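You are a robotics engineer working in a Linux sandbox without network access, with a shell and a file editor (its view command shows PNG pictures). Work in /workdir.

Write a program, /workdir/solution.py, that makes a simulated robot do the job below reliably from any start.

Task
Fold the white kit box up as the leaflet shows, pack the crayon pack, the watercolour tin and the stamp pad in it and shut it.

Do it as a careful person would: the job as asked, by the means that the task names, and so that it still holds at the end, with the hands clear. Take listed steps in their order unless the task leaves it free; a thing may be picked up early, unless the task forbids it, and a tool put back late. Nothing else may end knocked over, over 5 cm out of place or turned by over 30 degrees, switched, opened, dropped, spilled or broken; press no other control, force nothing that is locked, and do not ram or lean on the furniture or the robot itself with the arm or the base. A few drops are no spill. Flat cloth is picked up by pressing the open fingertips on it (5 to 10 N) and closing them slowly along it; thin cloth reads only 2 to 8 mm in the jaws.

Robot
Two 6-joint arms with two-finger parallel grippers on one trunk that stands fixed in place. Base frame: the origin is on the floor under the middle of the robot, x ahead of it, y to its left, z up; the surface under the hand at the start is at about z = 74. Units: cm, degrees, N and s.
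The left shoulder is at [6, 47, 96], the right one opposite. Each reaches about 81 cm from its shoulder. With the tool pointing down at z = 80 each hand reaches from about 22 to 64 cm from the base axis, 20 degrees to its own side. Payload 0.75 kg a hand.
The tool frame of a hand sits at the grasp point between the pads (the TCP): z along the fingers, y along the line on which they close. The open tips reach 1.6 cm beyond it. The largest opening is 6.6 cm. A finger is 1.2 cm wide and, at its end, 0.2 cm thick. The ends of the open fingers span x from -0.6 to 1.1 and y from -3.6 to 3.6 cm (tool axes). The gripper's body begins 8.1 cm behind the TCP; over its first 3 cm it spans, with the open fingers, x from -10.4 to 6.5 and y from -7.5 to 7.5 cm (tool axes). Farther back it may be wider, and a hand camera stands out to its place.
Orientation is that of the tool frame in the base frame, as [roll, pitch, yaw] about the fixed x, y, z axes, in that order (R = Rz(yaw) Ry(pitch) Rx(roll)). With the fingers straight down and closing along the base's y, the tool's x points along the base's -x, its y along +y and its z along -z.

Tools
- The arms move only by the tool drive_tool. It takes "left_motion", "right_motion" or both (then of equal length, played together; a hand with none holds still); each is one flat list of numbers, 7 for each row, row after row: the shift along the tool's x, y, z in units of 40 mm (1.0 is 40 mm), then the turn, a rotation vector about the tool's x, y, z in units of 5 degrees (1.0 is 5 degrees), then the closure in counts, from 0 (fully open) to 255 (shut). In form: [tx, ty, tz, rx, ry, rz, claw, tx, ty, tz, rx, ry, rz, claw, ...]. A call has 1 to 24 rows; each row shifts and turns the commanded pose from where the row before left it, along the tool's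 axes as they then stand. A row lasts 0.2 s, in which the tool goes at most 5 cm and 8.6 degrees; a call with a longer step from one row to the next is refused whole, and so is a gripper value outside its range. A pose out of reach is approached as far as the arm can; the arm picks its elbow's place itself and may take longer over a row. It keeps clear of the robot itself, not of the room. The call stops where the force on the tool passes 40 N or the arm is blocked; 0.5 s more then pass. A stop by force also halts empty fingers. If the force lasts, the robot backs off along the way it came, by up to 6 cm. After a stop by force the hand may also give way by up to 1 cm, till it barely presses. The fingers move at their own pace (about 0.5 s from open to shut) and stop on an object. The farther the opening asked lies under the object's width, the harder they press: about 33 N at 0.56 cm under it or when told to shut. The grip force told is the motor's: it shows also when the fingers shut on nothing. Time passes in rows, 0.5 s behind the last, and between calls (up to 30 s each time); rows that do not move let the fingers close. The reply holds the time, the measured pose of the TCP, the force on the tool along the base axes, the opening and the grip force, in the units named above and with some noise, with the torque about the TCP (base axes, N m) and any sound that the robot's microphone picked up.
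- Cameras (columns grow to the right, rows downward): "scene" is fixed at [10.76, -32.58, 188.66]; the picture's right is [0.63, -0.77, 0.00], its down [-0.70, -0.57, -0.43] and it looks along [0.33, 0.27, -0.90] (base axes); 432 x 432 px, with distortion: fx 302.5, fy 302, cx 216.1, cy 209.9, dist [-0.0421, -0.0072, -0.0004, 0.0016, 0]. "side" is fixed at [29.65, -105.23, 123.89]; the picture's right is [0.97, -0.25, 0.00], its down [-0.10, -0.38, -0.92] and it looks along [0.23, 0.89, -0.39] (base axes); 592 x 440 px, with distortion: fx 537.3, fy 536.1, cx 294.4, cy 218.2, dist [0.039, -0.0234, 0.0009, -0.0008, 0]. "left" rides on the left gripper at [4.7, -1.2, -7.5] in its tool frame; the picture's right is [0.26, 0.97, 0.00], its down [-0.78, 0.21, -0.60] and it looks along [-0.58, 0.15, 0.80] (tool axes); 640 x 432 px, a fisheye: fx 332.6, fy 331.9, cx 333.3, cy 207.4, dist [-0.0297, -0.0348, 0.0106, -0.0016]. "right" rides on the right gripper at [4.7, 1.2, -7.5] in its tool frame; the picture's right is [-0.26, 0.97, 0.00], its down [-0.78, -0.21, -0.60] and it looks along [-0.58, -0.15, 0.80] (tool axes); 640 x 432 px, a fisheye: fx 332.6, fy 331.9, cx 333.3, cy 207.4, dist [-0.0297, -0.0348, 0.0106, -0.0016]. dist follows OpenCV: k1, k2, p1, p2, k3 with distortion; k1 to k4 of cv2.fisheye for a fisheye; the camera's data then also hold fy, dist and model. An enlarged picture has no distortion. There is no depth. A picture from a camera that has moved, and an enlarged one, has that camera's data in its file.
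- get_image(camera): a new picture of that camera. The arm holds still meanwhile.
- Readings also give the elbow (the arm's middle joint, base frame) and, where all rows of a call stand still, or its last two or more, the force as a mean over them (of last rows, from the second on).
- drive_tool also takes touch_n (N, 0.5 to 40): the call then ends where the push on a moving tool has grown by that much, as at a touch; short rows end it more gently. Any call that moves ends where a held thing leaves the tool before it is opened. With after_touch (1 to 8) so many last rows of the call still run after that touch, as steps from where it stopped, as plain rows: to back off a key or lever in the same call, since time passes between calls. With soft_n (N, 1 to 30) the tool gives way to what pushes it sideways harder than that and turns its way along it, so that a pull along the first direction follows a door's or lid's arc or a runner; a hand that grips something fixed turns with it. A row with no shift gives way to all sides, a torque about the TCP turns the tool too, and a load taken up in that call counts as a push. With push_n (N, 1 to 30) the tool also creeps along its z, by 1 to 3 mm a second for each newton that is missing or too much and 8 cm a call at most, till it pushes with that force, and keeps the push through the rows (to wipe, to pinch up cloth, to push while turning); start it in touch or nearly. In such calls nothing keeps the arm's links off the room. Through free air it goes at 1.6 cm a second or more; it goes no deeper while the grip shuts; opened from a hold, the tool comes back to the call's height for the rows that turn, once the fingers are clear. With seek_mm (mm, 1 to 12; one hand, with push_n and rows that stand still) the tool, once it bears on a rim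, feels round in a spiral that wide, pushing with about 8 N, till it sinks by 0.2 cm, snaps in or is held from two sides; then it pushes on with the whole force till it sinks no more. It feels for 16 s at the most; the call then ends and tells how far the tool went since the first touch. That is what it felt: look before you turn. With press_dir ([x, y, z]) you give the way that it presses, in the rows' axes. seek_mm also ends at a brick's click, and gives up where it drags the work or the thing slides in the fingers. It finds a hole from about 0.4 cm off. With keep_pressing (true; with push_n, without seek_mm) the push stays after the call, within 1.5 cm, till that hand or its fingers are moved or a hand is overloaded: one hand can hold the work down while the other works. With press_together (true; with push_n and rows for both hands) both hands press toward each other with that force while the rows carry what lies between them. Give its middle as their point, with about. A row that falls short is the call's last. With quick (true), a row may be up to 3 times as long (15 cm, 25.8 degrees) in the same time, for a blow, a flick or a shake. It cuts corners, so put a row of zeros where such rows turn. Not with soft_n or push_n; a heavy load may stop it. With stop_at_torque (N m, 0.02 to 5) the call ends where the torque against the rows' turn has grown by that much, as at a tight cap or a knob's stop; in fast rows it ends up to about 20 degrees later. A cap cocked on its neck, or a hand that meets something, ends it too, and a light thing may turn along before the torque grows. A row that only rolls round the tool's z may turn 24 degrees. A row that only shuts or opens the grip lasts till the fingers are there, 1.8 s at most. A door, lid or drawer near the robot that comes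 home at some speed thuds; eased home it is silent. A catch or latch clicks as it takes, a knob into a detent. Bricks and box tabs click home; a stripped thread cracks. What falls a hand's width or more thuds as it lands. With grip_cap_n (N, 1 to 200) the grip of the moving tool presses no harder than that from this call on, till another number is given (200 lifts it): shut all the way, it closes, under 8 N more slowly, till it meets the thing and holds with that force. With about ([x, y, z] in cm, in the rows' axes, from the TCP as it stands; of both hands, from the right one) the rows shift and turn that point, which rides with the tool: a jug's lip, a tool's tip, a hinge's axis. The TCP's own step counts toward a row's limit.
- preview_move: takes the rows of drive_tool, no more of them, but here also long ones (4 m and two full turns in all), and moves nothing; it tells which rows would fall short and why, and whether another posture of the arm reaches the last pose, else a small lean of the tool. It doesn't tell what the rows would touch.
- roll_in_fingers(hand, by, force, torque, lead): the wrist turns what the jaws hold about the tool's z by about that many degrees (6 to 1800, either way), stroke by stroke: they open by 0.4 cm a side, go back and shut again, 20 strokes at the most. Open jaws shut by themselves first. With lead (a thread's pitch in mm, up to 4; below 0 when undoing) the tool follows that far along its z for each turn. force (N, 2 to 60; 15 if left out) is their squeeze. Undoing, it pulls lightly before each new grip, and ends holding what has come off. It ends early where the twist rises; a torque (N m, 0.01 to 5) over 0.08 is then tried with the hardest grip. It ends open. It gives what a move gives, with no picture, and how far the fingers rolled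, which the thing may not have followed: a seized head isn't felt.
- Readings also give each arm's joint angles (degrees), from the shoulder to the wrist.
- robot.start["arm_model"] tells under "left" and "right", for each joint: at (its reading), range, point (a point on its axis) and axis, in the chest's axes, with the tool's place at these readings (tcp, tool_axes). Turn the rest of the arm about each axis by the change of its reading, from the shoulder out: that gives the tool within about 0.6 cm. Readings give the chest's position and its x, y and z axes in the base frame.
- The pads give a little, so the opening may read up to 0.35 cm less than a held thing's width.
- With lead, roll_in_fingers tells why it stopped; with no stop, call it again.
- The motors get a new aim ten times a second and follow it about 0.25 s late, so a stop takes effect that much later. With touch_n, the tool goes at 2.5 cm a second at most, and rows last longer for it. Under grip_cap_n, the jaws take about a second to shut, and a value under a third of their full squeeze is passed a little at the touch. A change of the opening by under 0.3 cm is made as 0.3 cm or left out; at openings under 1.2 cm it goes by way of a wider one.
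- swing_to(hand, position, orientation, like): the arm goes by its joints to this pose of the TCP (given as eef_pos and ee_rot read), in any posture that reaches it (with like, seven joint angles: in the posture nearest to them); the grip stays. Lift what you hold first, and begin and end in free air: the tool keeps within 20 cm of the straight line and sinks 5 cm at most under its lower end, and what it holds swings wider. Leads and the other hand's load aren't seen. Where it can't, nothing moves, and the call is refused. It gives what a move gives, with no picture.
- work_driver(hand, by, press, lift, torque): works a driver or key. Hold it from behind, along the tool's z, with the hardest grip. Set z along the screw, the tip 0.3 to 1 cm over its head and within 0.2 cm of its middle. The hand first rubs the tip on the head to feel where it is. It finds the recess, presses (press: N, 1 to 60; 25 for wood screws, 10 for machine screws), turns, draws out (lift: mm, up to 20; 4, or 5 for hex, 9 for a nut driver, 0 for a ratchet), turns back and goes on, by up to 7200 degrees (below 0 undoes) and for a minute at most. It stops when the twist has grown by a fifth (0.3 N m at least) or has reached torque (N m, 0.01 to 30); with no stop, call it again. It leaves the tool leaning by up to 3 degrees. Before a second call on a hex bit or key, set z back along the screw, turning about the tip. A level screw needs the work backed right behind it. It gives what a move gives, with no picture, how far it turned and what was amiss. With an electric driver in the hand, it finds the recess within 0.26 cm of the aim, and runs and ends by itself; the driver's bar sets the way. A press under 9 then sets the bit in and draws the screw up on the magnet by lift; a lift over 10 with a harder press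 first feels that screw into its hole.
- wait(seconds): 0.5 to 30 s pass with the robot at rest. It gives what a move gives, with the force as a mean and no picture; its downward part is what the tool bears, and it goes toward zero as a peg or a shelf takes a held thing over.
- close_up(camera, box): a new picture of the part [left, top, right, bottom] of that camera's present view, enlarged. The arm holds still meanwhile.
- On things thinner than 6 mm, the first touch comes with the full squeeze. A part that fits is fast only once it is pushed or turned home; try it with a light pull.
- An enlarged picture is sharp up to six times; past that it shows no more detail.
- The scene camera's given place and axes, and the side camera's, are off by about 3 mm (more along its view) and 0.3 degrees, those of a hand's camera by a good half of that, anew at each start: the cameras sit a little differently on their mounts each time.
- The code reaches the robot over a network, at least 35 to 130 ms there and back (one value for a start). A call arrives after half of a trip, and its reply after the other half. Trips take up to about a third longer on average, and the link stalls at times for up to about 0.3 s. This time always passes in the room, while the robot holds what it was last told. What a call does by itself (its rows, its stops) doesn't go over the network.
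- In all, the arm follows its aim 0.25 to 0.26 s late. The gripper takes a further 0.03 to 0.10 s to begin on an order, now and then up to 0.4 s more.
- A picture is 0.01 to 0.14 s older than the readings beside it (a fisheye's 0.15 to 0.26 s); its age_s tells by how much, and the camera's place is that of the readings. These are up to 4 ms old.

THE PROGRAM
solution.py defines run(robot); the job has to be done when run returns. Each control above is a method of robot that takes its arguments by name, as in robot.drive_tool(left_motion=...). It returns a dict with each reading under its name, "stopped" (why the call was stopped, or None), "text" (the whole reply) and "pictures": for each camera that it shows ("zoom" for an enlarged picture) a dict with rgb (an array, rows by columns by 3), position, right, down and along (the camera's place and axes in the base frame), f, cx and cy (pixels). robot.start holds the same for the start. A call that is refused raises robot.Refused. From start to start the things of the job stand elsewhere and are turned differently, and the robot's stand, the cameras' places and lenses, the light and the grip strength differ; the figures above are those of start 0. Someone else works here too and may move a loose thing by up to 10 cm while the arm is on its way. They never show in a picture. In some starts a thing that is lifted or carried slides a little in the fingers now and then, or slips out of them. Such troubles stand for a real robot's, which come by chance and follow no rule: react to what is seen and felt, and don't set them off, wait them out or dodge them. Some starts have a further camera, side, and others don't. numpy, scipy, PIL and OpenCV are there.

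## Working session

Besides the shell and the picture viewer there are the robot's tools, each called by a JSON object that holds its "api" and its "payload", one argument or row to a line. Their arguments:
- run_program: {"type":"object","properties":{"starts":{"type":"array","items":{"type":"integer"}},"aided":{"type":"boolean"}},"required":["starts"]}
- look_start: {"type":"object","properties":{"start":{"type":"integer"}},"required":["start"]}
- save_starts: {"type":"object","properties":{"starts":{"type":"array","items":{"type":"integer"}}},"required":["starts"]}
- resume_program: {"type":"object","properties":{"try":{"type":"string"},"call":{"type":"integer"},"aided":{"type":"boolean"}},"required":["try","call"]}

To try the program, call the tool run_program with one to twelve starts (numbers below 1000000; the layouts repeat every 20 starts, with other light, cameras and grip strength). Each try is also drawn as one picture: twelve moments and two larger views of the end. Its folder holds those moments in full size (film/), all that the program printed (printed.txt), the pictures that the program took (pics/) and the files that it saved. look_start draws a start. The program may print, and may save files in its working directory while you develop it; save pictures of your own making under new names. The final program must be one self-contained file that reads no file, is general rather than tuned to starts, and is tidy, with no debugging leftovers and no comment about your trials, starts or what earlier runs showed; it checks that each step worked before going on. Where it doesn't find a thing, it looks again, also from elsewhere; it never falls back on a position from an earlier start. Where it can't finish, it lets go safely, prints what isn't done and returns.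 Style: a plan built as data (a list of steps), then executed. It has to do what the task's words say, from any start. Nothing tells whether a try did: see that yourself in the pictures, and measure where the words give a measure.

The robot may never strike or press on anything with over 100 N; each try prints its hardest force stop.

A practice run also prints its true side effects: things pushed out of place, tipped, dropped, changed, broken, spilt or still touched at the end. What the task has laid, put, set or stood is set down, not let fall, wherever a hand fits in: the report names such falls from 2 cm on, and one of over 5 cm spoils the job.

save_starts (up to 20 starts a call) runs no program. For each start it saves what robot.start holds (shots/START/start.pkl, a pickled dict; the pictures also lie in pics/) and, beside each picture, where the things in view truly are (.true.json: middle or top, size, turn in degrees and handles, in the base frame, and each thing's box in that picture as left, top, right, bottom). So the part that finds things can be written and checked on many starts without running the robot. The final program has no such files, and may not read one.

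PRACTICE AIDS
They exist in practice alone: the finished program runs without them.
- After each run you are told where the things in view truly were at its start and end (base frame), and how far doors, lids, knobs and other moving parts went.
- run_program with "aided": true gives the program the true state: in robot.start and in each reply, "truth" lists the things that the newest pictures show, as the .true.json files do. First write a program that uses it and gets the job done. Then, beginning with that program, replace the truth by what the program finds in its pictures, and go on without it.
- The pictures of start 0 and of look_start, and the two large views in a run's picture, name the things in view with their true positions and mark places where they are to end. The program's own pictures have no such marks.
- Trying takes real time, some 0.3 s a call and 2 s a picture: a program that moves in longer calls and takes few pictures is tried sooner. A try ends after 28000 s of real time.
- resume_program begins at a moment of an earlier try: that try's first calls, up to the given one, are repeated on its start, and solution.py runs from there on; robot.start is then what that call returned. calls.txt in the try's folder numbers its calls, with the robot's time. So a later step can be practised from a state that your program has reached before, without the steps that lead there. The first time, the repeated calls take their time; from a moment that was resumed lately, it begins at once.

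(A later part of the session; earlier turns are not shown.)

```bash
cd /workdir; cat src/a_geometry.py src/b_box.py
```

```text
"""Fold the kit box, pack the three goods in it and shut it.

Lengths are in cm, angles in degrees, forces in N. The file holds, in this order: the geometry
of the robot and of the box, the vision, the arm control, the steps and the plan.
"""
import itertools
import re
from collections import namedtuple
from functools import lru_cache

import cv2
import numpy as np
from scipy.spatial import ConvexHull
from scipy.spatial.transform import Rotation


class Setback(Exception):
    """A step did not go as planned; the hands let go and it is tried afresh."""


# ---------------------------------------------------------------- basic geometry

X, Y, Z = np.eye(3)
TABLE = 74.0
LEFT, RIGHT = HANDS = ("left", "right")


def unit(vector):
    return np.asarray(vector, float) / np.linalg.norm(vector)


def from_rotvec(radians):
    return cv2.Rodrigues(np.asarray(radians, float))[0]


def to_rotvec(matrix):
    return Rotation.from_matrix(matrix).as_rotvec()


def rot(axis, degrees):
    return from_rotvec(unit(axis) * np.radians(degrees))


def wrap(degrees):
    return (degrees + 180) % 360 - 180


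def angle_between(first, second):
    return np.degrees(np.linalg.norm(to_rotvec(first.T @ second)))


def corners(xs, ys, zs):
    return np.array(list(itertools.product(xs, ys, zs)), float)


def along(start, end, spacing):
    """Points from start to end, both included, at most `spacing` apart."""
    return np.linspace(start, end, int(np.linalg.norm(np.subtract(end, start)) / spacing) + 2)


# ---------------------------------------------------------------- the robot

OPEN = 6.6
TIP = np.array([0.3, 0.0, 1.6])
SHOULDER = {LEFT: np.array([6.0, 47.0, 96.0]), RIGHT: np.array([6.0, -47.0, 96.0])}
MIRROR = {LEFT: -1, RIGHT: 1}
UPPER_ARM, ELBOW_BEND, FOREARM, HAND = 30.594, 11.31, 30.0, 20.0
JOINT_MIN = np.array([-175, -104, 2, -175, -105, -175])
JOINT_MAX = np.array([175, 70, 178, 175, 126, 175])
FINGER = np.vstack([corners([-0.2, 0.85], [0, 0.2], [1.6]), corners([-2.6, 1.9], [0, 1.9], [-3.2]),
                    corners([3.1], [0.4, 2.7], [-5.0, -6.5]), corners([-3.7], [0, 2.7], [-6.5, -8.2]),
                    corners([1.5], [0, 2.7], [-8.2])])


class Pose(namedtuple("Pose", "p R opening")):
    """Place and axes of a tool, and the opening of its jaws."""

    @property
    def tip(self):
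        return self.p + self.R @ TIP

    def shifted(self, by):
        return self._replace(p=self.p + by)

    def backed(self, distance):
        return self.shifted(-distance * self.R[:, 2])

    def opened(self, opening):
        return self._replace(opening=opening)

    def toward(self, other, share):
        turn = from_rotvec(to_rotvec(self.R.T @ other.R) * share)
        return Pose(self.p + (other.p - self.p) * share, self.R @ turn,
                    self.opening + (other.opening - self.opening) * share)


def tool_at(point, axes, opening=0.0, spot=TIP):
    """The pose that puts a spot of the tool, by default the fingertips' middle, at a point."""
    return Pose(np.asarray(point, float) - axes @ spot, axes, opening)


def tool_axes(pointing, closing):
    z = unit(pointing)
    y = unit(closing - z * (closing @ z))
    return np.column_stack([np.cross(y, z), y, z])


def aim(heading, dip, roll=0):
    """Axes of a tool pointing `dip` below a heading; at roll 0 its jaws close level."""
    return rot(Z, heading) @ rot(Y, 90 + dip) @ rot(Z, roll)


def forward(hand, q):
    """TCP, tool axes, wrist and elbow at the six joint angles q."""
    sign = MIRROR[hand]
    waist = rot(Z, sign * q[0])
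    elbow = SHOULDER[hand] + waist @ rot(Y, q[1] + ELBOW_BEND)[:, 2] * UPPER_ARM
    forearm = waist @ rot(Y, q[1] + q[2])
    wrist = elbow + forearm[:, 2] * FOREARM
    axes = forearm @ rot(Z, sign * q[3]) @ rot(Y, q[4]) @ rot(Z, sign * q[5])
    return wrist + axes[:, 2] * HAND, axes, wrist, elbow


def postures(hand, pose):
    """The two sets of joint angles that give a pose (none beyond reach), limits not heeded."""
    sign = MIRROR[hand]
    wrist = pose.p - pose.R[:, 2] * HAND - SHOULDER[hand]
    cosine = (wrist @ wrist - UPPER_ARM ** 2 - FOREARM ** 2) / (2 * UPPER_ARM * FOREARM)
    if cosine > 1:
        return []
    bend = np.arccos(cosine)
    lean = (np.arctan2(np.hypot(wrist[0], wrist[1]), wrist[2])
            - np.arctan2(FOREARM * np.sin(bend), UPPER_ARM + FOREARM * np.cos(bend)))
    heading, lean, bend = np.degrees([np.arctan2(wrist[1], wrist[0]), lean, bend])
    m = (rot(Z, heading) @ rot(Y, lean + bend)).T @ pose.R
    roll, pitch, spin = np.degrees([np.arctan2(m[1, 2], m[0, 2]), np.arccos(np.clip(m[2, 2], -1, 1)),
                                    np.arctan2(m[2, 1], -m[2, 0])])
    arm = [sign * heading, lean - ELBOW_BEND, bend + ELBOW_BEND]
    return [np.array(arm + [sign * roll, pitch, sign * spin]),
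            np.array(arm + [wrap(sign * roll + 180), -pitch, wrap(sign * spin + 180)])]


def follow(hand, way, q):
    """Joint angles along a way that is begun near q, or None where it is out of reach."""
    track = []
    for pose in way:
        choices = [q + wrap(choice - q) for choice in postures(hand, pose) if choice[4] * q[4] > 0]
        if not choices:
            return None
        q = choices[0]
        track.append(q)
    return np.array(track)


def jacobian(hand, q):
    """Metres that the TCP goes for each radian of each joint."""
    here = forward(hand, q)[0]
    return np.column_stack([forward(hand, q + step)[0] - here for step in np.eye(6) * 0.01]) / np.radians(1)


Solid = namedtuple("Solid", "planes points")


def solid(vertices):
    hull = ConvexHull(vertices)
    edges = {tuple(sorted(pair)) for face in hull.simplices for pair in itertools.combinations(face, 2)}
    points = np.vstack([along(vertices[a], vertices[b], 1.2) for a, b in edges])
    return Solid(np.unique(hull.equations.round(4), axis=0), np.unique(points.round(1), axis=0))


@lru_cache(maxsize=None)
def hand_solids(hand, opening):
    """Convex parts of a hand in its tool frame: the two fingers, then the body and the cameras."""
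    finger = FINGER + [0, opening / 2, 0]
    camera = 1.2 * MIRROR[hand]
    return [solid(part) for part in (
        finger, finger * [1, -1, 1],
        corners([-3.2, 1.6], [-7.5, 7.5], [-7.2, -10.6]),
        corners([-3.2, 3.2], [-3.0, 3.0], [-10.6, -23.0]),
        corners([-11.2, -6.3], [-2.2, 2.2], [-9.8, -14.0]),
        corners([3.9, 6.4], [camera - 1.1, camera + 1.1], [-7.2, -9.6]))]


WHOLE_HAND, BODY_ONLY = slice(None), slice(2, None)


def hand_points(hand, pose, parts=WHOLE_HAND):
    solids = hand_solids(hand, round(pose.opening * 4) / 4)[parts]
    return np.vstack([part.points for part in solids]) @ pose.R.T + pose.p


def hand_gap(hand, pose, points, parts=WHOLE_HAND):
    """About how far the nearest of some points is from a hand; negative inside it."""
    local = (points - pose.p) @ pose.R
    return min((local @ part.planes[:, :3].T + part.planes[:, 3]).max(1).min()
               for part in hand_solids(hand, round(pose.opening * 4) / 4)[parts])


def forearm_points(hand, pose):
    choices = postures(hand, pose)
    return along(*forward(hand, choices[0])[2:], 3.0) if choices else pose.p[None]


def arms_gap(poses):
    """Room between the two arms."""
    gaps = []
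    for hand, other in (HANDS, HANDS[::-1]):
        gaps.append(hand_gap(hand, poses[hand], hand_points(other, poses[other])))
        gaps.append(hand_gap(hand, poses[hand], forearm_points(other, poses[other])) - 3.0)
    return min(gaps)


# Lower and upper corners of the space that hands and box stay out of: the robot's stand, and
# the back and the left end of the table, where other things are kept.
STAND = ([-40, -70, 81.5], [18, 70, 83.3])
BACK_OF_TABLE = [([64, -18, 70], [95, 22, 85]), ([64, -60, 70], [95, -17, 98])]
LEFT_END = ([26, 21, 70], [66, 45, 76.6])
KEEP_OUT = [STAND, *BACK_OF_TABLE, LEFT_END]


def room_gap(points, zones=KEEP_OUT):
    return min(np.maximum(low - points, points - high).max(1).min() for low, high in zones)


# ---------------------------------------------------------------- the box
# The flat blank has axes u and v: the base lies at the origin, the front wall toward +v, the lid
# toward -v, the "near" side toward -u. Every other panel hangs on its parent by a crease.

CARD = 0.27
Panel = namedtuple("Panel", "parent pivot axis outline")


def mirrored(half):
    return half + [(-u, v) for u, v in half[::-1]]


def blank_panels():
    panels = {
        "base": Panel(None, (0, 0), (1, 0), mirrored([(9.4, -8.15), (9.4, 8.15)])),
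        "front": Panel("base", (0, 8.15), (1, 0), mirrored([(9.4, 8.15), (9.4, 13.46)])),
        "top": Panel("front", (0, 13.46), (1, 0), mirrored([(9.1, 13.46), (9.1, 14.12)])),
        "inner": Panel("top", (0, 14.12), (1, 0), mirrored([(9.1, 14.12), (8.9, 19.1)])),
        "back": Panel("base", (0, -8.15), (-1, 0), mirrored([(9.3, -8.15), (9.3, -13.47)])),
        "lid": Panel("back", (0, -13.47), (-1, 0), mirrored([(8.95, -13.47), (8.95, -28.75)])),
        "flap": Panel("lid", (0, -28.75), (-1, 0), mirrored([(8.6, -28.75), (7.3, -33.4)]))}
    side = [(9.4, -7.85), (14.72, -7.85), (14.72, 7.85), (9.4, 7.85)]
    ear = [(9.65, 7.82), (14.6, 7.82), (14.6, 11.7), (13.5, 13.7), (9.65, 13.7)]
    wing = [(8.95, -14.1), (11.6, -15.6), (13.55, -19.0), (13.55, -26.5), (8.95, -28.1)]
    for name, s in (("near", -1), ("far", 1)):
        panels[name] = Panel("base", (9.4 * s, 0), (0, -s), [(u * s, v) for u, v in side])
        for end, t in (("front", 1), ("back", -1)):
            panels[f"{name} {end} ear"] = Panel(name, (0, 7.82 * t), (t, 0), [(u * s, v * t) for u, v in ear])
        panels[f"{name} wing"] = Panel("lid", (8.95 * s, 0), (0, -s), [(u * s, v) for u, v in wing])
    return panels


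PANELS = blank_panels()
CREASES = list(PANELS)[1:]
EARS = [name for name in PANELS if name.endswith(" ear")]
WINGS = ["near wing", "far wing"]


def side_of(panel):
    return -1 if panel.startswith("near") else 1


def spread_over(outline):
    """Points on the border and over the face of a flat outline."""
    ring = np.array(outline, np.float32)
    points = [p for a, b in zip(ring, np.roll(ring, -1, 0)) for p in along(a, b, 1.0)[:-1]]
    grid = itertools.product(*(np.arange(low + 0.9, high, 1.8) for low, high in zip(ring.min(0), ring.max(0))))
    points += [p for p in grid if cv2.pointPolygonTest(ring, (float(p[0]), float(p[1])), False) > 0]
    return np.array([(u, v, 0.0) for u, v in points])


PANEL_POINTS = {name: spread_over(panel.outline) for name, panel in PANELS.items()}


class Box:
    """A state of the box: middle and axes of its base, and the angle of every crease."""

    def __init__(self, middle, axes, angles=None):
        self.middle, self.axes = np.array(middle, float), axes
        self.angles = {**dict.fromkeys(CREASES, 0.0), **(angles or {})}
        self.frames = {"base": (axes, self.middle)}

    def __call__(self, u, v, z=0.0):
        return self.point("base", u, v, z)

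    @property
    def heading(self):
        return np.degrees(np.arctan2(self.axes[1, 0], self.axes[0, 0]))

    @property
    def place(self):
        return self.middle[0], self.middle[1], self.heading

    def frame(self, name):
        """Axes and origin that take flat coordinates on a panel into the room."""
        if name not in self.frames:
            panel = PANELS[name]
            axes, origin = self.frame(panel.parent)
            turn, pivot = rot([*panel.axis, 0], self.angles[name]), np.array([*panel.pivot, 0.0])
            self.frames[name] = axes @ turn, origin + axes @ (pivot - turn @ pivot)
        return self.frames[name]

    def point(self, name, u, v, z=0.0):
        axes, origin = self.frame(name)
        return origin + axes @ [u, v, z]

    def local(self, point, name="base"):
        axes, origin = self.frame(name)
        return (point - origin) @ axes

    def direction(self, u, v, z=0.0):
        return self.axes @ [u, v, z]

    def points(self, names=PANELS):
        return np.vstack([PANEL_POINTS[name] @ self.frame(name)[0].T + self.frame(name)[1] for name in names])

    def folded(self, angles=None, **more):
        return Box(self.middle, self.axes, {**self.angles, **(angles or {}), **more})

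    def placed(self, x, y, heading, lift=0.0):
        return Box([x, y, TABLE + CARD / 2 + lift], rot(Z, heading), self.angles)

    def turned(self, axis, degrees, about):
        turn = rot(axis, degrees)
        return Box(about + turn @ (self.middle - about), turn @ self.axes, self.angles)

    def toward(self, other, share):
        turn = from_rotvec(to_rotvec(other.axes @ self.axes.T) * share)
        return Box(self.middle + (other.middle - self.middle) * share, turn @ self.axes,
                   {name: angle + (other.angles[name] - angle) * share for name, angle in self.angles.items()})

    def until(self, other, count):
        """The states that lead from this one to another."""
        return [self.toward(other, (i + 1) / count) for i in range(count)]


FLAT = Box([0, 0, TABLE + CARD / 2], np.eye(3))
```

```bash
cd /workdir; cat src/d_arms.py
```

```text
# ---------------------------------------------------------------- the arms

STIFFNESS = np.array([0.75, 4.0, 4.2, 2.0, 3.0, 2.0])  # N m for each degree that a joint trails
PARKED = {LEFT: tool_at([31, 31, 95], aim(-35, 72), 4.0), RIGHT: tool_at([30, -33, 97], aim(30, 72), 4.0)}


def other_hand(hand):
    return LEFT if hand == RIGHT else RIGHT


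def play_limits(q):
    """How far each joint's aim must lead, moving backward and forward, to overcome its friction."""
    shoulder = np.interp(q[1], [-10, 20, 60], [1.65, 2.35, 2.7])
    return np.array([-0.18, -shoulder, -0.85, -0.2, -0.3, -0.2]), np.array([0.22, 0.0, 0.0, 0.2, 0.2, 0.2])


def track_ease(track):
    """How well a track of joint angles keeps off the limits and the singular postures; 1 is ample."""
    if track is None:
        return -9.0
    return min(np.minimum(track - JOINT_MIN, JOINT_MAX - track).min() / 10, (np.abs(track[:, 4]).min() - 4) / 18,
               (track[:, 2].min() - ELBOW_BEND - 8) / 15)


def best_posture(hand, way):
    """The ease of a way and the joint angles at its start from which it is easiest."""
    options = [(min(track_ease(follow(hand, way, q)), 1.3) - 0.25 * (q[4] < 0), q) for q in postures(hand, way[0])]
    return max(options, key=lambda option: option[0], default=(-9.0, None))


def way_ease(hand, way, boxes=(), zones=KEEP_OUT):
    """How comfortable a way is, given the box's state at each of its poses; 1 is ample, 0 too tight."""
    ease = best_posture(hand, way)[0]
    if ease > -1:
        ease = min(ease, *(room_gap(hand_points(hand, pose), zones) / 1.5 for pose in way),
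                   *(hand_points(hand, pose, BODY_ONLY)[:, 2].min() - TABLE for pose in way),
                   *(hand_gap(hand, pose, box.points(), BODY_ONLY) for pose, box in zip(way, boxes)))
    return ease


class Arm:
    """What is asked of one arm, and what has been sent to get it there."""

    def __init__(self, hand):
        self.hand = hand
        self.q = np.zeros(6)       # the joint readings that are wanted
        self.opening = OPEN
        self.error = np.zeros(6)   # true joint angles less their readings, as its camera tells
        self.force = np.zeros(3)   # the force that the tool is to press with
        self.strain = np.zeros(6)  # the wanted angles plus the deflection that gives this force
        self.play = np.zeros(6)
        self.sent = None

    @property
    def pose(self):
        return Pose(*forward(self.hand, self.q + self.error)[:2], self.opening)

    def row(self, q, opening):
        """The row of drive_tool that brings the readings to q in spite of friction and load."""
        strain = q + jacobian(self.hand, q).T @ self.force / STIFFNESS if self.force.any() else q
        self.play = np.clip(self.play + 5 * (strain - self.strain), *play_limits(q))
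        self.q, self.opening, self.strain = q, opening, strain
        place, axes = forward(self.hand, strain + self.play)[:2]
        shift, turn = self.sent.R.T @ (place - self.sent.p), to_rotvec(self.sent.R.T @ axes)
        share = min(1.0, 4.9 / (np.linalg.norm(shift) + 1e-9), np.radians(8.5) / (np.linalg.norm(turn) + 1e-9))
        self.sent = self.sent.toward(Pose(place, axes, opening), share)
        return [*(shift * share / 4), *(np.degrees(turn) * share / 5), 255 * (1 - np.clip(opening / OPEN, 0, 1))]


class Arms:
    """Moves the hands through true poses and keeps the robot's latest readings."""

    def __init__(self, robot):
        self.robot, self.readings = robot, robot.start
        self.arm = {hand: Arm(hand) for hand in HANDS}
        self.clicks = 0
        for hand in HANDS:
            self.arm[hand].opening = self.width(hand)
            self.accept_readings(hand)

    def call(self, tool, **arguments):
        try:
            self.readings = getattr(self.robot, tool)(**arguments)
        except self.robot.Refused as refusal:
            raise Setback(f"{tool} was refused: {refusal}") from refusal
        self.clicks += str(self.readings.get("heard")).count("click")
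        return self.readings

    def pose(self, hand):
        return self.arm[hand].pose

    def width(self, hand):
        return self.readings[f"{hand}_width"]

    def read_pose(self, hand):
        axes = Rotation.from_euler("xyz", self.readings[f"{hand}_ee_rot"], degrees=True).as_matrix()
        return Pose(np.array(self.readings[f"{hand}_eef_pos"]), axes, self.width(hand))

    def read_joints(self, hand):
        q = np.delete(self.readings[f"{hand}_joint angles"], 2)
        exact = follow(hand, [self.read_pose(hand)], q) if abs(q[4]) > 8 else None
        return q if exact is None else exact[0]

    def reached(self, hand):
        """The true pose that the readings stand for."""
        return Pose(*forward(hand, self.read_joints(hand) + self.arm[hand].error)[:2], self.width(hand))

    def accept_readings(self, hand):
        """Go on from where the arm is, as the robot does after a stop."""
        arm = self.arm[hand]
        arm.q = arm.strain = self.read_joints(hand)
        arm.sent, arm.play, arm.force = self.read_pose(hand), np.zeros(6), np.zeros(3)

    def play(self, tracks, **options):
        """Send tracks of (joint readings, opening) to one arm or, in step, to both."""
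        while any(tracks.values()):
            rows = {f"{hand}_motion": [float(x) for q, opening in track[:24] for x in self.arm[hand].row(q, opening)]
                    for hand, track in tracks.items()}
            reply = self.call("drive_tool", **rows, **options)
            stopped, done = reply["stopped"] or "", 24
            if "held thing left" in stopped:
                # A springy panel gives this report too, so the steps judge by the jaws' width.
                row = re.search(r"row (\d+)", stopped)
                count = len(next(iter(tracks.values())))
                done = min(int(row.group(1)) - 1 if row else 23, count - 1)
                for hand, arm in self.arm.items():
                    arm.sent = self.read_pose(hand)
                    tracks.setdefault(hand, [(arm.q, arm.opening)] * count)
            elif stopped:
                for hand in HANDS:
                    self.accept_readings(hand)
                raise Setback(stopped.split("(the readings")[0])
            elif "out of reach" in reply["text"]:
                for hand in tracks:
                    self.accept_readings(hand)
                raise Setback("a pose is out of reach")
            tracks = {hand: track[done:] for hand, track in tracks.items()}

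    def move(self, ways, pace=2.8, **options):
        """Take one hand, or both in step, through lists of poses, `pace` cm in each row."""
        tracks = {hand: [] for hand in ways}
        last = {hand: self.pose(hand) for hand in ways}
        joints = {hand: self.arm[hand].q + self.arm[hand].error for hand in ways}
        for goals in zip(*ways.values()):
            goals = dict(zip(ways, goals))
            length = max(max(np.linalg.norm(goal.p - last[hand].p) / pace,
                             angle_between(last[hand].R, goal.R) / min(6.0, 3 * pace)) for hand, goal in goals.items())
            count = max(1, int(np.ceil(length - 1e-3)))
            for count in (count, 2 * count, 4 * count):
                legs = {hand: [last[hand].toward(goal, (i + 1) / count) for i in range(count)]
                        for hand, goal in goals.items()}
                angles = {hand: follow(hand, leg, joints[hand]) for hand, leg in legs.items()}
                for hand, q in angles.items():
                    if q is None or (q < JOINT_MIN).any() or (q > JOINT_MAX).any():
                        raise Setback(f"a way is beyond the {hand} arm's joints")
                if max(np.abs(np.diff([joints[hand], *q], axis=0)).max() for hand, q in angles.items()) < 18:
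                    break
            for hand, leg in legs.items():
                tracks[hand] += [(q - self.arm[hand].error, pose.opening) for q, pose in zip(angles[hand], leg)]
                last[hand], joints[hand] = leg[-1], angles[hand][-1]
        self.play(tracks, **options)

    def go(self, hand, *way, **options):
        self.move({hand: way}, **options)

    def settle(self, goals):
        """Bring free hands to their poses, and make good what the readings show to be missing."""
        self.move({hand: [goal] for hand, goal in goals.items()}, pace=2.0)
        missing = {hand: goal.tip - self.reached(hand).tip for hand, goal in goals.items()}
        if max(np.linalg.norm(miss) for miss in missing.values()) > 0.25:
            self.move({hand: [goals[hand].shifted(np.clip(miss, -1, 1))] for hand, miss in missing.items()})

    def jaws(self, hands, opening, **options):
        self.play({hand: [(self.arm[hand].q, opening)] * 2 for hand in hands}, **options)

    def wait(self, seconds):
        self.call("wait", seconds=seconds)

    def bear(self, forces):
        """Press down with these forces from the height at which the tools now stand."""
        ways = {}
        for hand, force in forces.items():
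            self.arm[hand].force = -Z * force
            ways[hand] = [self.pose(hand).shifted(Z * (self.reached(hand).tip - self.pose(hand).tip)[2])]
        self.move(ways)

    def press(self, goals, force):
        """Land with the fingertips at the goals and keep pressing down there."""
        self.move({hand: [goal.shifted(Z * 1.5)] for hand, goal in goals.items()})
        self.move({hand: [goal] for hand, goal in goals.items()}, pace=0.8)
        for _ in range(4):
            before = [self.reached(hand).tip[2] for hand in goals]
            self.bear(dict.fromkeys(goals, force))
            if max(height - self.reached(hand).tip[2] for hand, height in zip(goals, before)) < 0.15:
                break

    def lift(self, hands, height):
        """Stop pressing and rise straight up."""
        for hand in hands:
            self.arm[hand].force = np.zeros(3)
        self.move({hand: [self.reached(hand).opened(self.arm[hand].opening).shifted(Z * up) for up in (0.2, height)]
                   for hand in hands}, pace=2.0)

    def swing(self, hand, q):
        """Go to the joint readings q by swing_to, which also fixes the commanded pose outright."""
        arm = self.arm[hand]
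        place, axes = forward(hand, q)[:2]
        reply = self.call("swing_to", hand=hand, position=place.tolist(), like=np.insert(q, 2, 0).tolist(),
                          orientation=Rotation.from_matrix(axes).as_euler("xyz", degrees=True).tolist())
        self.accept_readings(hand)
        if reply["stopped"]:
            raise Setback(reply["stopped"])
        arm.sent, arm.play = Pose(place, axes, arm.opening), np.clip(q - arm.q, *play_limits(q))

    def free_gap(self, hand, pose, cloud):
        """Room round a travelling hand: to the table, the keep-out zones, the box and the other arm."""
        points = hand_points(hand, pose)
        return min(room_gap(points), points[:, 2].min() - TABLE, hand_gap(hand, pose, cloud),
                   arms_gap({hand: pose, other_hand(hand): self.pose(other_hand(hand))}) - 1.5)

    def travel(self, hand, goal, box, q=None):
        """Go through free air to a pose, by the joints, over the box if need be."""
        arm, cloud = self.arm[hand], box.points()
        start = arm.q + arm.error
        q = best_posture(hand, [goal])[1] if q is None else q
        if q is None:
            raise Setback("a pose is out of reach")
        if start[4] * q[4] < 0:
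            high = PARKED[hand].shifted(Z * 8)
            before, after = postures(hand, high)[::1 if start[4] > 0 else -1]
            before, after = (np.clip(joints, JOINT_MIN + 40, JOINT_MAX - 40) for joints in (before, after))
            self.travel(hand, Pose(*forward(hand, before)[:2], goal.opening), box, before)
            self.swing(hand, after)
            start = arm.q + arm.error
        here = arm.pose
        needed = min(2.5, *(self.free_gap(hand, pose.opened(goal.opening), cloud) - 0.3 for pose in (here, goal)))
        best = (-99, None)
        for rise, back in ((0, 0), (5, 0), (5, 4), (10, 0), (10, 4), (16, 0), (16, 4), (24, 0)):
            top = max(here.p[2], goal.p[2]) + rise
            vias = [follow(hand, [pose.backed(back).shifted(Z * min(top - pose.p[2], rise + 8))], joints)
                    for pose, joints in ((here, start), (goal, q))] if rise else []
            stops = [start, *(via[0] for via in vias if track_ease(via) > 0), q]
            track = np.vstack([np.linspace(a, b, 2 + int(max(
                np.abs(b - a).sum() / 11, np.abs(b - a).max() / 5.5,
                np.linalg.norm(forward(hand, a)[0] - forward(hand, b)[0]) / 2.6)))[1:] for a, b in zip(stops, stops[1:])])
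            gap = min(self.free_gap(hand, Pose(*forward(hand, joints)[:2], goal.opening), cloud) for joints in track[::2])
            best = max(best, (gap, track), key=lambda option: option[0])
            if gap >= needed:
                break
        if best[0] < min(needed, 0.0) - 0.5:
            raise Setback(f"no free way for the {hand} hand")
        self.play({hand: [(joints - arm.error, goal.opening) for joints in best[1]]})

    def park(self, hand, box):
        if np.linalg.norm(self.pose(hand).p - PARKED[hand].p) > 3 or angle_between(self.pose(hand).R, PARKED[hand].R) > 20:
            self.travel(hand, PARKED[hand], box)
            self.swing(hand, self.arm[hand].q)
```

```bash
cd /workdir; cat src/e_steps.py src/f_plan.py
```

```text
# ---------------------------------------------------------------- handling the box

# A pinch on a panel: where the fingertips lie on it and which way the tool points along it, both
# in the flat blank's axes, and whether the tool's y is the panel's inward (1) or outward normal.
# A panel that lies too low for the hand is met at a slant: its `lead` is what the jaws fold it by.
Grip = namedtuple("Grip", "hand panel spot heading face lead", defaults=[0])
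UNDERSIDE = np.array([0.85, 0.0, 1.6])


def pinch(box, grip, opening=0.0):
    axes = box.frame(grip.panel)[0]
    return tool_at(box.point(grip.panel, *grip.spot),
                   tool_axes(axes @ rot(Z, grip.heading)[:, 0], axes[:, 2] * grip.face), opening)


def held(box, grips):
    return box.folded({grip.panel: box.angles[grip.panel] + grip.lead for grip in grips})


def way_in(box, grip, opening=4.0, depth=6.0):
    """The pose before a pinch, and the pose in which the open jaws straddle the panel."""
    pose = tool_at(pinch(box, grip).tip, pinch(held(box, [grip]), grip).R, opening)
    lowest = pose.tip[2] - abs(pose.R[2, 1]) * (opening / 2 + 0.2) - abs(pose.R[2, 0]) * 0.5
    pose = pose.shifted(Z * max(0.0, TABLE + 0.7 - lowest))
    return [pose.shifted(-depth * pinch(box, grip).R[:, 2]), pose]


def grip_ease(grip, box, states):
    return way_ease(grip.hand, way_in(box, grip) + [pinch(state, grip) for state in states], [box, box, *states])


def distance_to(box, place):
    """How far the box's corners are from where they would be at a place."""
    return np.hypot(*(box.middle[:2] - place[:2])) + abs(wrap(box.heading - place[2])) / 4


class Job:
    """The arms, the eyes and the latest state of the box, with the moves that all steps share."""

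    def __init__(self, robot):
        self.arms = Arms(robot)
        self.eyes = Eyes(self.arms)
        self.box = None

    def see(self, expected=None, hands=()):
        self.box = self.eyes.find_box(expected or self.box, hands)
        return self.box

    def easiest(self, hand, ways):
        """Of ways that are functions of the box, the first that is comfortable, else the least tight."""
        return max(ways, key=lambda way: min(1.0, way_ease(hand, way(self.box), itertools.repeat(self.box))))

    def approach(self, ways):
        """Bring hands to the starts of their ways, which are functions of the box, and look there."""
        for _ in range(3):
            before = {hand: way(self.box) for hand, way in ways.items()}
            for hand, way in before.items():
                self.arms.travel(hand, way[0], self.box, best_posture(hand, way)[1])
            self.see(hands=list(ways))
            starts = {hand: way(self.box)[0] for hand, way in ways.items()}
            if all(np.linalg.norm(starts[hand].p - before[hand][0].p) < 2.5 for hand in ways):
                return self.arms.move({hand: [start] for hand, start in starts.items()})
        raise Setback("the box keeps moving")

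    def take(self, grips, states=lambda box: [], opening=4.5, depth=6.0):
        """Pinch panels, in postures that suit the states through which they are to be carried."""
        def way(grip):
            return lambda box: way_in(box, grip, opening, depth) + [pinch(state, grip) for state in states(held(box, grips))]

        self.approach({grip.hand: way(grip) for grip in grips})
        self.arms.settle({grip.hand: way_in(self.box, grip, opening)[1] for grip in grips})
        self.box = held(self.box, grips)
        self.arms.move({grip.hand: [pinch(self.box, grip, opening / 2 if grip.lead else 0.0)] for grip in grips})
        self.arms.jaws([grip.hand for grip in grips], 0.0)
        self.check_hold(grips)
        return self.see()

    def check_hold(self, grips):
        for grip in grips:
            if not 0.08 < self.arms.width(grip.hand) < 1.0:
                raise Setback(f"the {grip.hand} hand does not hold the {grip.panel}")

    def carry(self, grips, states, pace=2.5):
        """Lead the pinched panels through states of the box."""
        ways = {}
        for grip in grips:
            tool, axes = self.arms.reached(grip.hand), self.box.frame(grip.panel)[0]
            spot = self.box.local(tool.p, grip.panel)
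            ways[grip.hand] = [Pose(state.point(grip.panel, *spot), state.frame(grip.panel)[0] @ axes.T @ tool.R, 0.0)
                               for state in states]
        self.arms.move(ways, pace)
        self.box = states[-1]
        self.check_hold(grips)

    def release(self, hands, opening=3.2, depth=6.0):
        self.arms.jaws(hands, opening)
        self.arms.move({hand: [self.arms.pose(hand).backed(depth)] for hand in hands})

    def hold_down(self, hand, spot, axes, force):
        """Keep a spot of the blank on the table with the shut fingertips; `axes` turn with the box."""
        def finger(box):
            return tool_at(box.placed(*box.place)(*spot), rot(Z, box.heading) @ axes)

        self.approach({hand: lambda box: [finger(box).shifted(Z * 8), finger(box)]})
        self.arms.press({hand: finger(self.box)}, force)

    def park(self, hands=HANDS):
        for hand in hands:
            self.arms.park(hand, self.box)


# ---------------------------------------------------------------- the steps

def drag(job, place):
    """Slide the flat blank under two fingertips, stroke by stroke; the right one goes on pressing."""
    arms, goal = job.arms, job.box.placed(*place)
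    spots = {LEFT: [(2, 14), (2, 10), (-3, 10)], RIGHT: [(0, -28), (-4, -26), (-4, -21)]}
    forces, contacts = {LEFT: 15, RIGHT: 7}, {}

    def finger(box, spot, axes):
        return tool_at(box(*spot, CARD), axes)

    def land(hand):
        options = [(spot, aim(40 * MIRROR[hand], dip)) for spot in spots[hand] for dip in (78, 68, 58)]
        states = [job.box, *job.box.until(goal, 2)]
        contacts[hand] = max(options, key=lambda option: min(1.0, way_ease(hand, [finger(box, *option) for box in states])))
        job.approach({hand: lambda box: [finger(box, *contacts[hand]).shifted(Z * up) for up in (7, 0)]})
        arms.press({hand: finger(job.box, *contacts[hand])}, forces[hand])

    for hand in HANDS:
        land(hand)
    for _ in range(14):
        touched = {hand: job.box.local(arms.reached(hand).tip) for hand in HANDS}
        shifts = {hand: (goal(*spot) - job.box(*spot)) * [1, 1, 0] for hand, spot in touched.items()}
        longest = max(np.linalg.norm(shift) for shift in shifts.values())
        if longest < 0.5:
            return arms.lift([LEFT], 7)
        slipped = [hand for hand in HANDS if np.linalg.norm(touched[hand][:2] - contacts[hand][0]) > 4]
        if slipped:
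            arms.lift(slipped[:1], 5)
            land(slipped[0])
            continue
        share = min(1.0, 7 / longest)
        arms.move({hand: [arms.pose(hand).shifted(shift * share)] for hand, shift in shifts.items()}, pace=1.2)
        job.see(job.box.toward(goal, share))
    raise Setback("the blank does not follow the fingers")


def make_handle(job, overhang_at, bend_at):
    """Pinch the inner wall where it overhangs the table, and crease it so that it stands up."""
    arms, handle = job.arms, Grip(LEFT, "inner", (-7.7, 15.8), -90, -1)
    drag(job, overhang_at)
    box = job.see()
    axes, lower_tip = aim(-100, 55, -120), TIP + Y * OPEN / 2
    outside = tool_at(box(-7.2, 19.1, -CARD / 2) + Y * 1.5, axes, OPEN, lower_tip)
    arms.travel(LEFT, outside.shifted([1, 1, 6]), box)
    arms.settle({LEFT: outside.shifted(Z * 1.5)})
    arms.go(LEFT, *(outside.shifted(by) for by in ([0, 0, -1.5], [0, -3, -1.5], [0, -4.2, 1])), pace=0.7)
    start = arms.pose(LEFT).p + axes @ lower_tip
    arms.go(LEFT, *(tool_at(start + Z * 4 * f ** 0.7 - box.direction(0, f), rot(box.direction(1, 0), -20 * f) @ axes,
                            OPEN * (1 - f), TIP + Y * OPEN * (1 - f) / 2) for f in np.linspace(0, 1, 7)[1:]))
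    arms.jaws([LEFT], 0.0)
    job.check_hold([handle])
    arms.lift([RIGHT], 7)
    job.park([RIGHT])
    box = job.see(box.turned(box.direction(1, 0), 6, box(0, -13)).folded(front=7, top=10, inner=11))
    flat = FLAT.placed(*bend_at, 0.3)
    job.carry([handle], box.until(flat.folded(top=10, inner=60), 2) + [flat.folded(top=14, inner=98)], pace=2.0)
    arms.wait(3)
    job.carry([handle], [FLAT.placed(*bend_at).folded(top=5, inner=60)], pace=2.0)
    job.release([LEFT])


def tilted(box, side, degrees, pivot=14.0):
    """The box with one side raised, turned about a line on its other side."""
    return box.turned(box.direction(0, 1), -side * degrees, box(-pivot * side, 0))


def raise_side(job, wall, heading, tilt, tilt_at, fold_at, leave_at):
    """The left hand tilts the blank by its handle; the right hand takes a side wall and overbends it."""
    side = side_of(wall)
    handle, grip = Grip(LEFT, "inner", (6 * side, 16.0), -90, -1), Grip(RIGHT, wall, (11 * side, -1), heading, -1)

    def raising(box):
        return [tilted(box.toward(box.placed(*tilt_at), f), side, tilt * f) for f in (0.25, 0.5, 0.75, 1)]

    def lowering(box):
        start, end = box.placed(*tilt_at), box.placed(*fold_at, 0.3)
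        return [tilted(start.toward(end, f), side, tilt * (1 - f), 11.4 + 2 * side).folded({wall: 90 * f ** 0.8})
                for f in np.linspace(0, 1, 9)[1:]]

    job.carry([handle], raising(job.take([handle], raising, opening=3.2)))
    job.see()
    job.take([grip], lowering, opening=OPEN, depth=6.5)
    job.release([LEFT])
    job.park([LEFT])
    job.carry([grip], lowering(job.see()))
    box = job.see()
    upright = box.placed(*fold_at, 0.3).folded({wall: 90})
    over = upright.folded({wall: 136})
    job.carry([grip], box.until(over, 4))
    job.arms.wait(4)
    job.carry([grip], over.until(upright, 3) + upright.until(box.placed(*leave_at, 0.1).folded({wall: 84}), 2))
    job.release([RIGHT])
    job.park([RIGHT])


def fold_ears(job, grips, fold_at, leave_at):
    """Overbend two ears that lie crosswise, one in each hand."""
    def bent(box, place, share):
        return box.placed(*place).folded({grip.panel: share * (124 if "front" in grip.panel else 142) for grip in grips})

    def folding(box):
        return box.until(bent(box, fold_at, 1.0), 12)

    box = job.take(grips, folding, opening=5.0)
    job.carry(grips, folding(box))
    job.arms.wait(3)
    eased = bent(box, fold_at, 0.59)
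    job.carry(grips, job.box.until(eased, 6) + eased.until(bent(box, leave_at, 0.59), 6))
    job.release(HANDS, 2.7)
    job.park()


def tipped(box, degrees):
    """The tray turned up about the back crease, while the back wall and the lid stay flat."""
    inner = min(box.angles["inner"], 97 - box.angles["top"] - degrees)
    return box.folded(back=degrees, lid=0, inner=inner).turned(box.direction(1, 0), degrees, box(0, -8.15))


def sliding(box, place):
    return box.until(box.placed(*place, 0.2), 3) + [box.placed(*place)]


def handles(box):
    """The pinches by which the box can be moved as it now stands."""
    if box.angles["inner"] > 35 and box.angles["front"] < 20:
        yield from (Grip(LEFT, "inner", (u, 16.1), skew - 90, -1) for u in (0, -5, 5) for skew in (0, 22, -22))
    for wall, skew, hand, face in itertools.product(("near", "far"), (0, 25, -25), HANDS, (1, -1)):
        if box.angles[wall] > 60:
            yield Grip(hand, wall, (12.6 * side_of(wall), 0), 90 + 90 * side_of(wall) + skew, face)


def bring(job, place):
    """Slide the box to a place, in as many goes as the arms' reach makes necessary."""
    for _ in range(5):
        box = job.box
        if distance_to(box, place) < 3.0:
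            return
        for share in (1.0, 0.6, 0.35):
            stop = box.toward(box.placed(*place), share).place
            ease, grip = max(((min(1.0, grip_ease(grip, box, sliding(box, stop))), grip) for grip in handles(box)),
                             key=lambda option: option[0])
            if ease > 0.5:
                break
        job.park([other_hand(grip.hand)])
        job.carry([grip], sliding(job.take([grip], lambda box: sliding(box, stop), opening=3.2), stop))
        job.release([grip.hand])
        job.park([grip.hand])
        job.see()
    raise Setback("the box cannot be brought to its place")


def crease_back(job, tip_at, leave_at):
    """Tip the tray while the back wall is held down, so that the lid comes to stand off the table."""
    handle = Grip(LEFT, "inner", (-5, 16.2), -68, -1)

    def tipping(box):
        return [tipped(box, degrees) for degrees in np.linspace(0, 84, 9)[1:]]

    box = job.take([handle], lambda box: sliding(box, tip_at) + tipping(box.placed(*tip_at)), opening=3.2)
    job.carry([handle], sliding(box, tip_at))
    job.hold_down(RIGHT, (0, -13, CARD), aim(60, 55), 10)
    box = job.see()
    box = box.placed(*box.place)
    job.carry([handle], tipping(box))
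    job.arms.wait(3)
    job.see()
    job.carry([handle], tipping(box)[-2:3:-1])
    job.arms.lift([RIGHT], 8)
    job.park([RIGHT])
    job.carry([handle], tipping(box)[3::-1] + sliding(box.folded(back=13, inner=72), leave_at))
    job.release([LEFT])


def raise_front(job, fold_at):
    """Crease the front wall by the handle, while the right hand holds the base down."""
    handle = Grip(LEFT, "inner", (4, 16.1), -90, -1)

    def raising(box):
        half, up = box.folded(front=45, inner=48), box.folded(front=88, inner=14)
        return box.until(half, 4) + half.until(up, 4)

    box = job.take([handle], lambda box: sliding(box, fold_at) + raising(box.placed(*fold_at)), opening=3.2)
    job.carry([handle], sliding(box, fold_at))
    job.hold_down(RIGHT, (0, -1, CARD), aim(60, 66, 180), 16)
    job.carry([handle], raising(job.see()), pace=2.0)
    job.arms.wait(2)
    job.carry([handle], job.box.until(job.box.folded(front=30, inner=78), 4), pace=2.0)
    job.arms.wait(2)
    job.carry([handle], [job.box.folded(front=46, inner=46)], pace=2.0)
    job.release([LEFT], depth=5.0)


def roll_over(job):
    """Roll the inner wall over the front ears and squeeze it home until its tabs click."""
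    arms = job.arms

    def pusher(box, front, top, inner):
        spot = box.folded(front=front, top=top, inner=inner).point("inner", 5.5, 17.3, -CARD / 2)
        return tool_at(spot, aim(box.heading - 97, 29), 0.0, UNDERSIDE)

    def rolling(box):
        now = pusher(box, *(box.angles[name] for name in ("front", "top", "inner")))
        return [now.shifted(box.direction(0, 2)), now, *(pusher(box, *angles) for angles in (
            (62, 4, 54), (76, 6, 66), (84, 7, 77), (86, 8, 88)))]

    def straddle(box, opening, v, z):
        axes = rot(box.direction(0, 1), -7) @ tool_axes(-Z, box.direction(0, -1))
        return tool_at(box(-5.2, v + opening / 2, z), axes, opening)

    job.approach({LEFT: rolling})
    for pose in rolling(job.box)[2:]:
        arms.go(LEFT, pose, pace=1.0)
        job.see()
    for _ in range(2):
        arms.bear({LEFT: 12})
        arms.wait(3)
        job.see()
    arms.lift([RIGHT], 7)
    box = job.see()
    arms.travel(RIGHT, straddle(box, 6, 4.2, 9), box)
    box = job.see(hands=[RIGHT])
    arms.settle({RIGHT: straddle(box, 6, 4.2, 6.4)})
    for stage in ((5.5, 4.6, 4.4), (5.0, 5.0, 3.4), (4.2, 5.6, 2.7), (2.6, 6.6, 2.1)):
        arms.go(RIGHT, straddle(box, *stage), pace=0.6)
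        arms.bear({LEFT: 14})
        arms.wait(1)
        job.see()
    clicks = arms.clicks
    for force in (18, 22, 25, 25, 28, 28, 28, 28):
        arms.jaws([RIGHT], 0.0)
        arms.bear({LEFT: force})
        arms.wait(1)
        job.see()
        if arms.clicks >= clicks + 2:
            break
        arms.jaws([RIGHT], 1.4)
        arms.wait(3)
        job.see()
    arms.bear({LEFT: 6})
    arms.jaws([RIGHT], 3.5)
    arms.lift([RIGHT], 8)
    arms.lift([LEFT], 6)
    job.box = job.box.folded(front=90, top=81, inner=98, near=89, far=89)
    job.park()


def raise_lid(job, hold_at, leave_at):
    """Swing the lid up by its flap while the back wall is held; it sinks back to where its edges can be taken."""
    grip = Grip(RIGHT, "flap", (-2, -31.2), 85, 1, 35)

    def swinging(box):
        return [box.placed(*box.place).folded(back=1, lid=lid, flap=max(5, 40 - lid)) for lid in range(15, 86, 14)]

    box = job.take([grip], lambda box: sliding(box, hold_at) + swinging(box.placed(*hold_at)), depth=5.0)
    job.carry([grip], sliding(box, hold_at))
    job.hold_down(LEFT, (0, -11, CARD), aim(-90, 47), 14)
    job.carry([grip], swinging(job.see()))
    job.arms.wait(3)
    box = job.see()
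    job.carry([grip], box.until(box.folded(lid=32), 4))
    job.arms.lift([LEFT], 9)
    job.park([LEFT])
    job.carry([grip], sliding(job.see().folded(back=10, lid=30, flap=15), leave_at))
    job.release([RIGHT], 2.5, 5.0)


def bending(box, panel, over, fold_at, leave_at):
    """States in which an edge of the lid is overbent against the table, and those that lead on from there."""
    flat = box.placed(*fold_at).folded({panel: 70}, back=2, lid=1)
    bent, eased = flat.folded({panel: over}), flat.folded({panel: 0.6 * over})
    return (box.until(flat, 5) + flat.until(bent, 4),
            bent.until(eased, 4) + eased.until(eased.placed(*leave_at).folded(back=10, lid=20), 5))


def fold_lid_edge(job, grip, **fold):
    box = job.take([grip], lambda box: sum(bending(box, grip.panel, **fold), []), depth=5.0)
    over, back = bending(box, grip.panel, **fold)
    job.carry([grip], over)
    job.arms.wait(3)
    job.see()
    job.carry([grip], back, pace=2.0)
    job.release([RIGHT], 2.5, 5.0)


def flatten_wings(job):
    """Press both wings down flat on the lid, so that they come to stand square."""
    arms = job.arms
    bring(job, (42, 5, 3))
    job.hold_down(LEFT, (0, -11.3, CARD), aim(-90, 55), 12)
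    for wing in WINGS:
        def strokes(turn, dip, roll, side=side_of(wing)):
            return lambda box: [tool_at(box.placed(*box.place)(u * side, -22, z), aim(box.heading + 90 + turn * side, dip, roll)) for u, z in (
                (13, 10), (12.6, 6.3), (9.0, 6.0), (7.9, 4.0), (7.4, 2.7), (6.7, 1.9), (6.0, 0.9))]

        stroke = job.easiest(RIGHT, itertools.starmap(strokes, itertools.product((25, 10, -5), (58, 70), (0, 180))))
        job.approach({RIGHT: stroke})
        way = stroke(job.box)
        arms.go(RIGHT, *way[1:], pace=1.0)
        arms.bear({RIGHT: 5})
        arms.wait(5)
        job.see()
        arms.lift([RIGHT], 0.8)
        arms.go(RIGHT, *way[-2:0:-1], pace=0.4)
        job.see()
        arms.go(RIGHT, way[0])
    arms.lift([LEFT], 8)
    job.park()


def shut_lid(job):
    """The left hand holds the front ridge and guides the flap; the right one raises the back wall and tilts the lid in."""
    arms = job.arms

    def pushes(roll):
        def way(box):
            spots = [(box(0, -34, 4.5), 33), (box(0, -25.5, 3.0), 33)]
            spots += [(box.folded(back=back, lid=lid).point("lid", 0, -13.47 - out, -0.3), dip) for back, lid, out, dip in (
                (12, 32, 9.8, 5), (28, 33, 9.8, 5), (45, 33, 9.9, 8), (62, 33, 10, 15), (78, 33, 10.1, 25), (91, 33, 10.2, 32),
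                (91, 45, 10.3, 36), (91, 55, 10.4, 40), (91, 63, 10.5, 42), (91, 70, 10.5, 44), (90, 76, 10.5, 45), (90, 82, 10.5, 45))]
            return [tool_at(spot, aim(box.heading + 90, dip, roll)) for spot, dip in spots]
        return way

    job.hold_down(LEFT, (0, 7.4, 5.9), aim(-90, 45), 12)
    push = job.easiest(RIGHT, [pushes(90), pushes(-90)])
    job.approach({RIGHT: push})
    for pose in push(job.box)[1:]:
        arms.go(RIGHT, pose, pace=1.2)
        job.see()
    arms.lift([LEFT], 0.5)
    arms.go(LEFT, arms.pose(LEFT).backed(5))
    job.see()
    arms.go(RIGHT, tool_at(job.box(0, 3, 5.9), arms.pose(RIGHT).R), pace=1.0)
    arms.bear({RIGHT: 8})
    arms.wait(3)
    job.see()
    arms.lift([RIGHT], 8)
    job.see()
    arms.wait(10)
    job.park()


# ---------------------------------------------------------------- the plan

Step = namedtuple("Step", "name action settings done")


def at_least(**limits):
    return lambda job: all(job.box.angles[name.replace("_", " ")] >= limit for name, limit in limits.items())


def ear_grip(hand, ear, heading, face):
    return Grip(hand, ear, (12.3 * side_of(ear), 11.6 if "front" in ear else -11.6), heading, face)


PLAN = [
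    Step("crease the inner wall as a handle", make_handle,
         dict(overhang_at=(36, -4, 25), bend_at=(39, -2, 10)), at_least(inner=35)),
    Step("raise the near side wall", raise_side,
         dict(wall="near", heading=5, tilt=38, tilt_at=(41, -6, 10), fold_at=(39, -17, 0), leave_at=(40.5, -13, 10)),
         at_least(near=70)),
    Step("raise the far side wall", raise_side,
         dict(wall="far", heading=163, tilt=68, tilt_at=(40.5, -13, 10), fold_at=(34.5, -20, 30), leave_at=(36, -4, 20)),
         at_least(far=70)),
    Step("fold in the first two ears", fold_ears,
         dict(grips=[ear_grip(LEFT, "far front ear", 190, -1), ear_grip(RIGHT, "near back ear", 0, 1)],
              fold_at=(35, 1, 26), leave_at=(35.5, 1.5, -16)),
         at_least(far_front_ear=58, near_back_ear=68)),
    Step("fold in the other two ears", fold_ears,
         dict(grips=[ear_grip(LEFT, "near front ear", 5, -1), ear_grip(RIGHT, "far back ear", 175, 1)],
              fold_at=(36.5, -7.4, -21), leave_at=(39, -5, -24)),
         at_least(near_front_ear=58, far_back_ear=68)),
    Step("crease the back wall", crease_back,
         dict(tip_at=(40.5, -2, -35), leave_at=(37.5, -3, -24)),
         at_least(back=7)),
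    Step("raise the front wall", raise_front, dict(fold_at=(38, -2, 12)), at_least(front=25)),
    Step("roll the inner wall over", roll_over, {}, at_least(front=85, top=70, inner=80)),
    Step("raise the lid", raise_lid, dict(hold_at=(40, 1, 5), leave_at=(40, -2, 15)), at_least(lid=12)),
    Step("fold the near wing", fold_lid_edge,
         dict(grip=Grip(RIGHT, "near wing", (-11.4, -24), 45, 1, 10), over=115, fold_at=(40, -2, 15), leave_at=(41, -1, 10)),
         at_least(near_wing=55)),
    Step("fold the flap", fold_lid_edge,
         dict(grip=Grip(RIGHT, "flap", (-2, -31.2), 90, 1), over=115, fold_at=(42, 0, 0), leave_at=(43, 0, -25)),
         at_least(flap=50)),
    Step("fold the far wing", fold_lid_edge,
         dict(grip=Grip(RIGHT, "far wing", (11.4, -20.8), 140, -1, 10), over=112, fold_at=(43, 0, -25), leave_at=(40, 4, -10)),
         at_least(far_wing=55)),
    Step("flatten the wings", flatten_wings, {}, at_least(near_wing=76, far_wing=76)),
    Step("shut the lid", shut_lid, {}, at_least(back=75, lid=75)),
]
TRIES = 1


def let_go(job):
    job.arms.lift(HANDS, 5)


def carry_out(job, step):
    for _ in range(TRIES):
        if step.done(job):
            return True
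        try:
            step.action(job, **step.settings)
        except Setback as setback:
            print(f"{step.name}: {setback}")
            let_go(job)
        job.see()
    return step.done(job)


def start(job):
    for hand in HANDS:
        job.arms.swing(hand, best_posture(hand, [PARKED[hand]])[1])
    job.see()


def run(robot):
    job = Job(robot)
    start(job)
    for number, step in enumerate(PLAN):
        if not carry_out(job, step):
            print("Not done:", "; ".join(rest.name for rest in PLAN[number:]))
            return
    print("The box is folded, packed and shut.")
```

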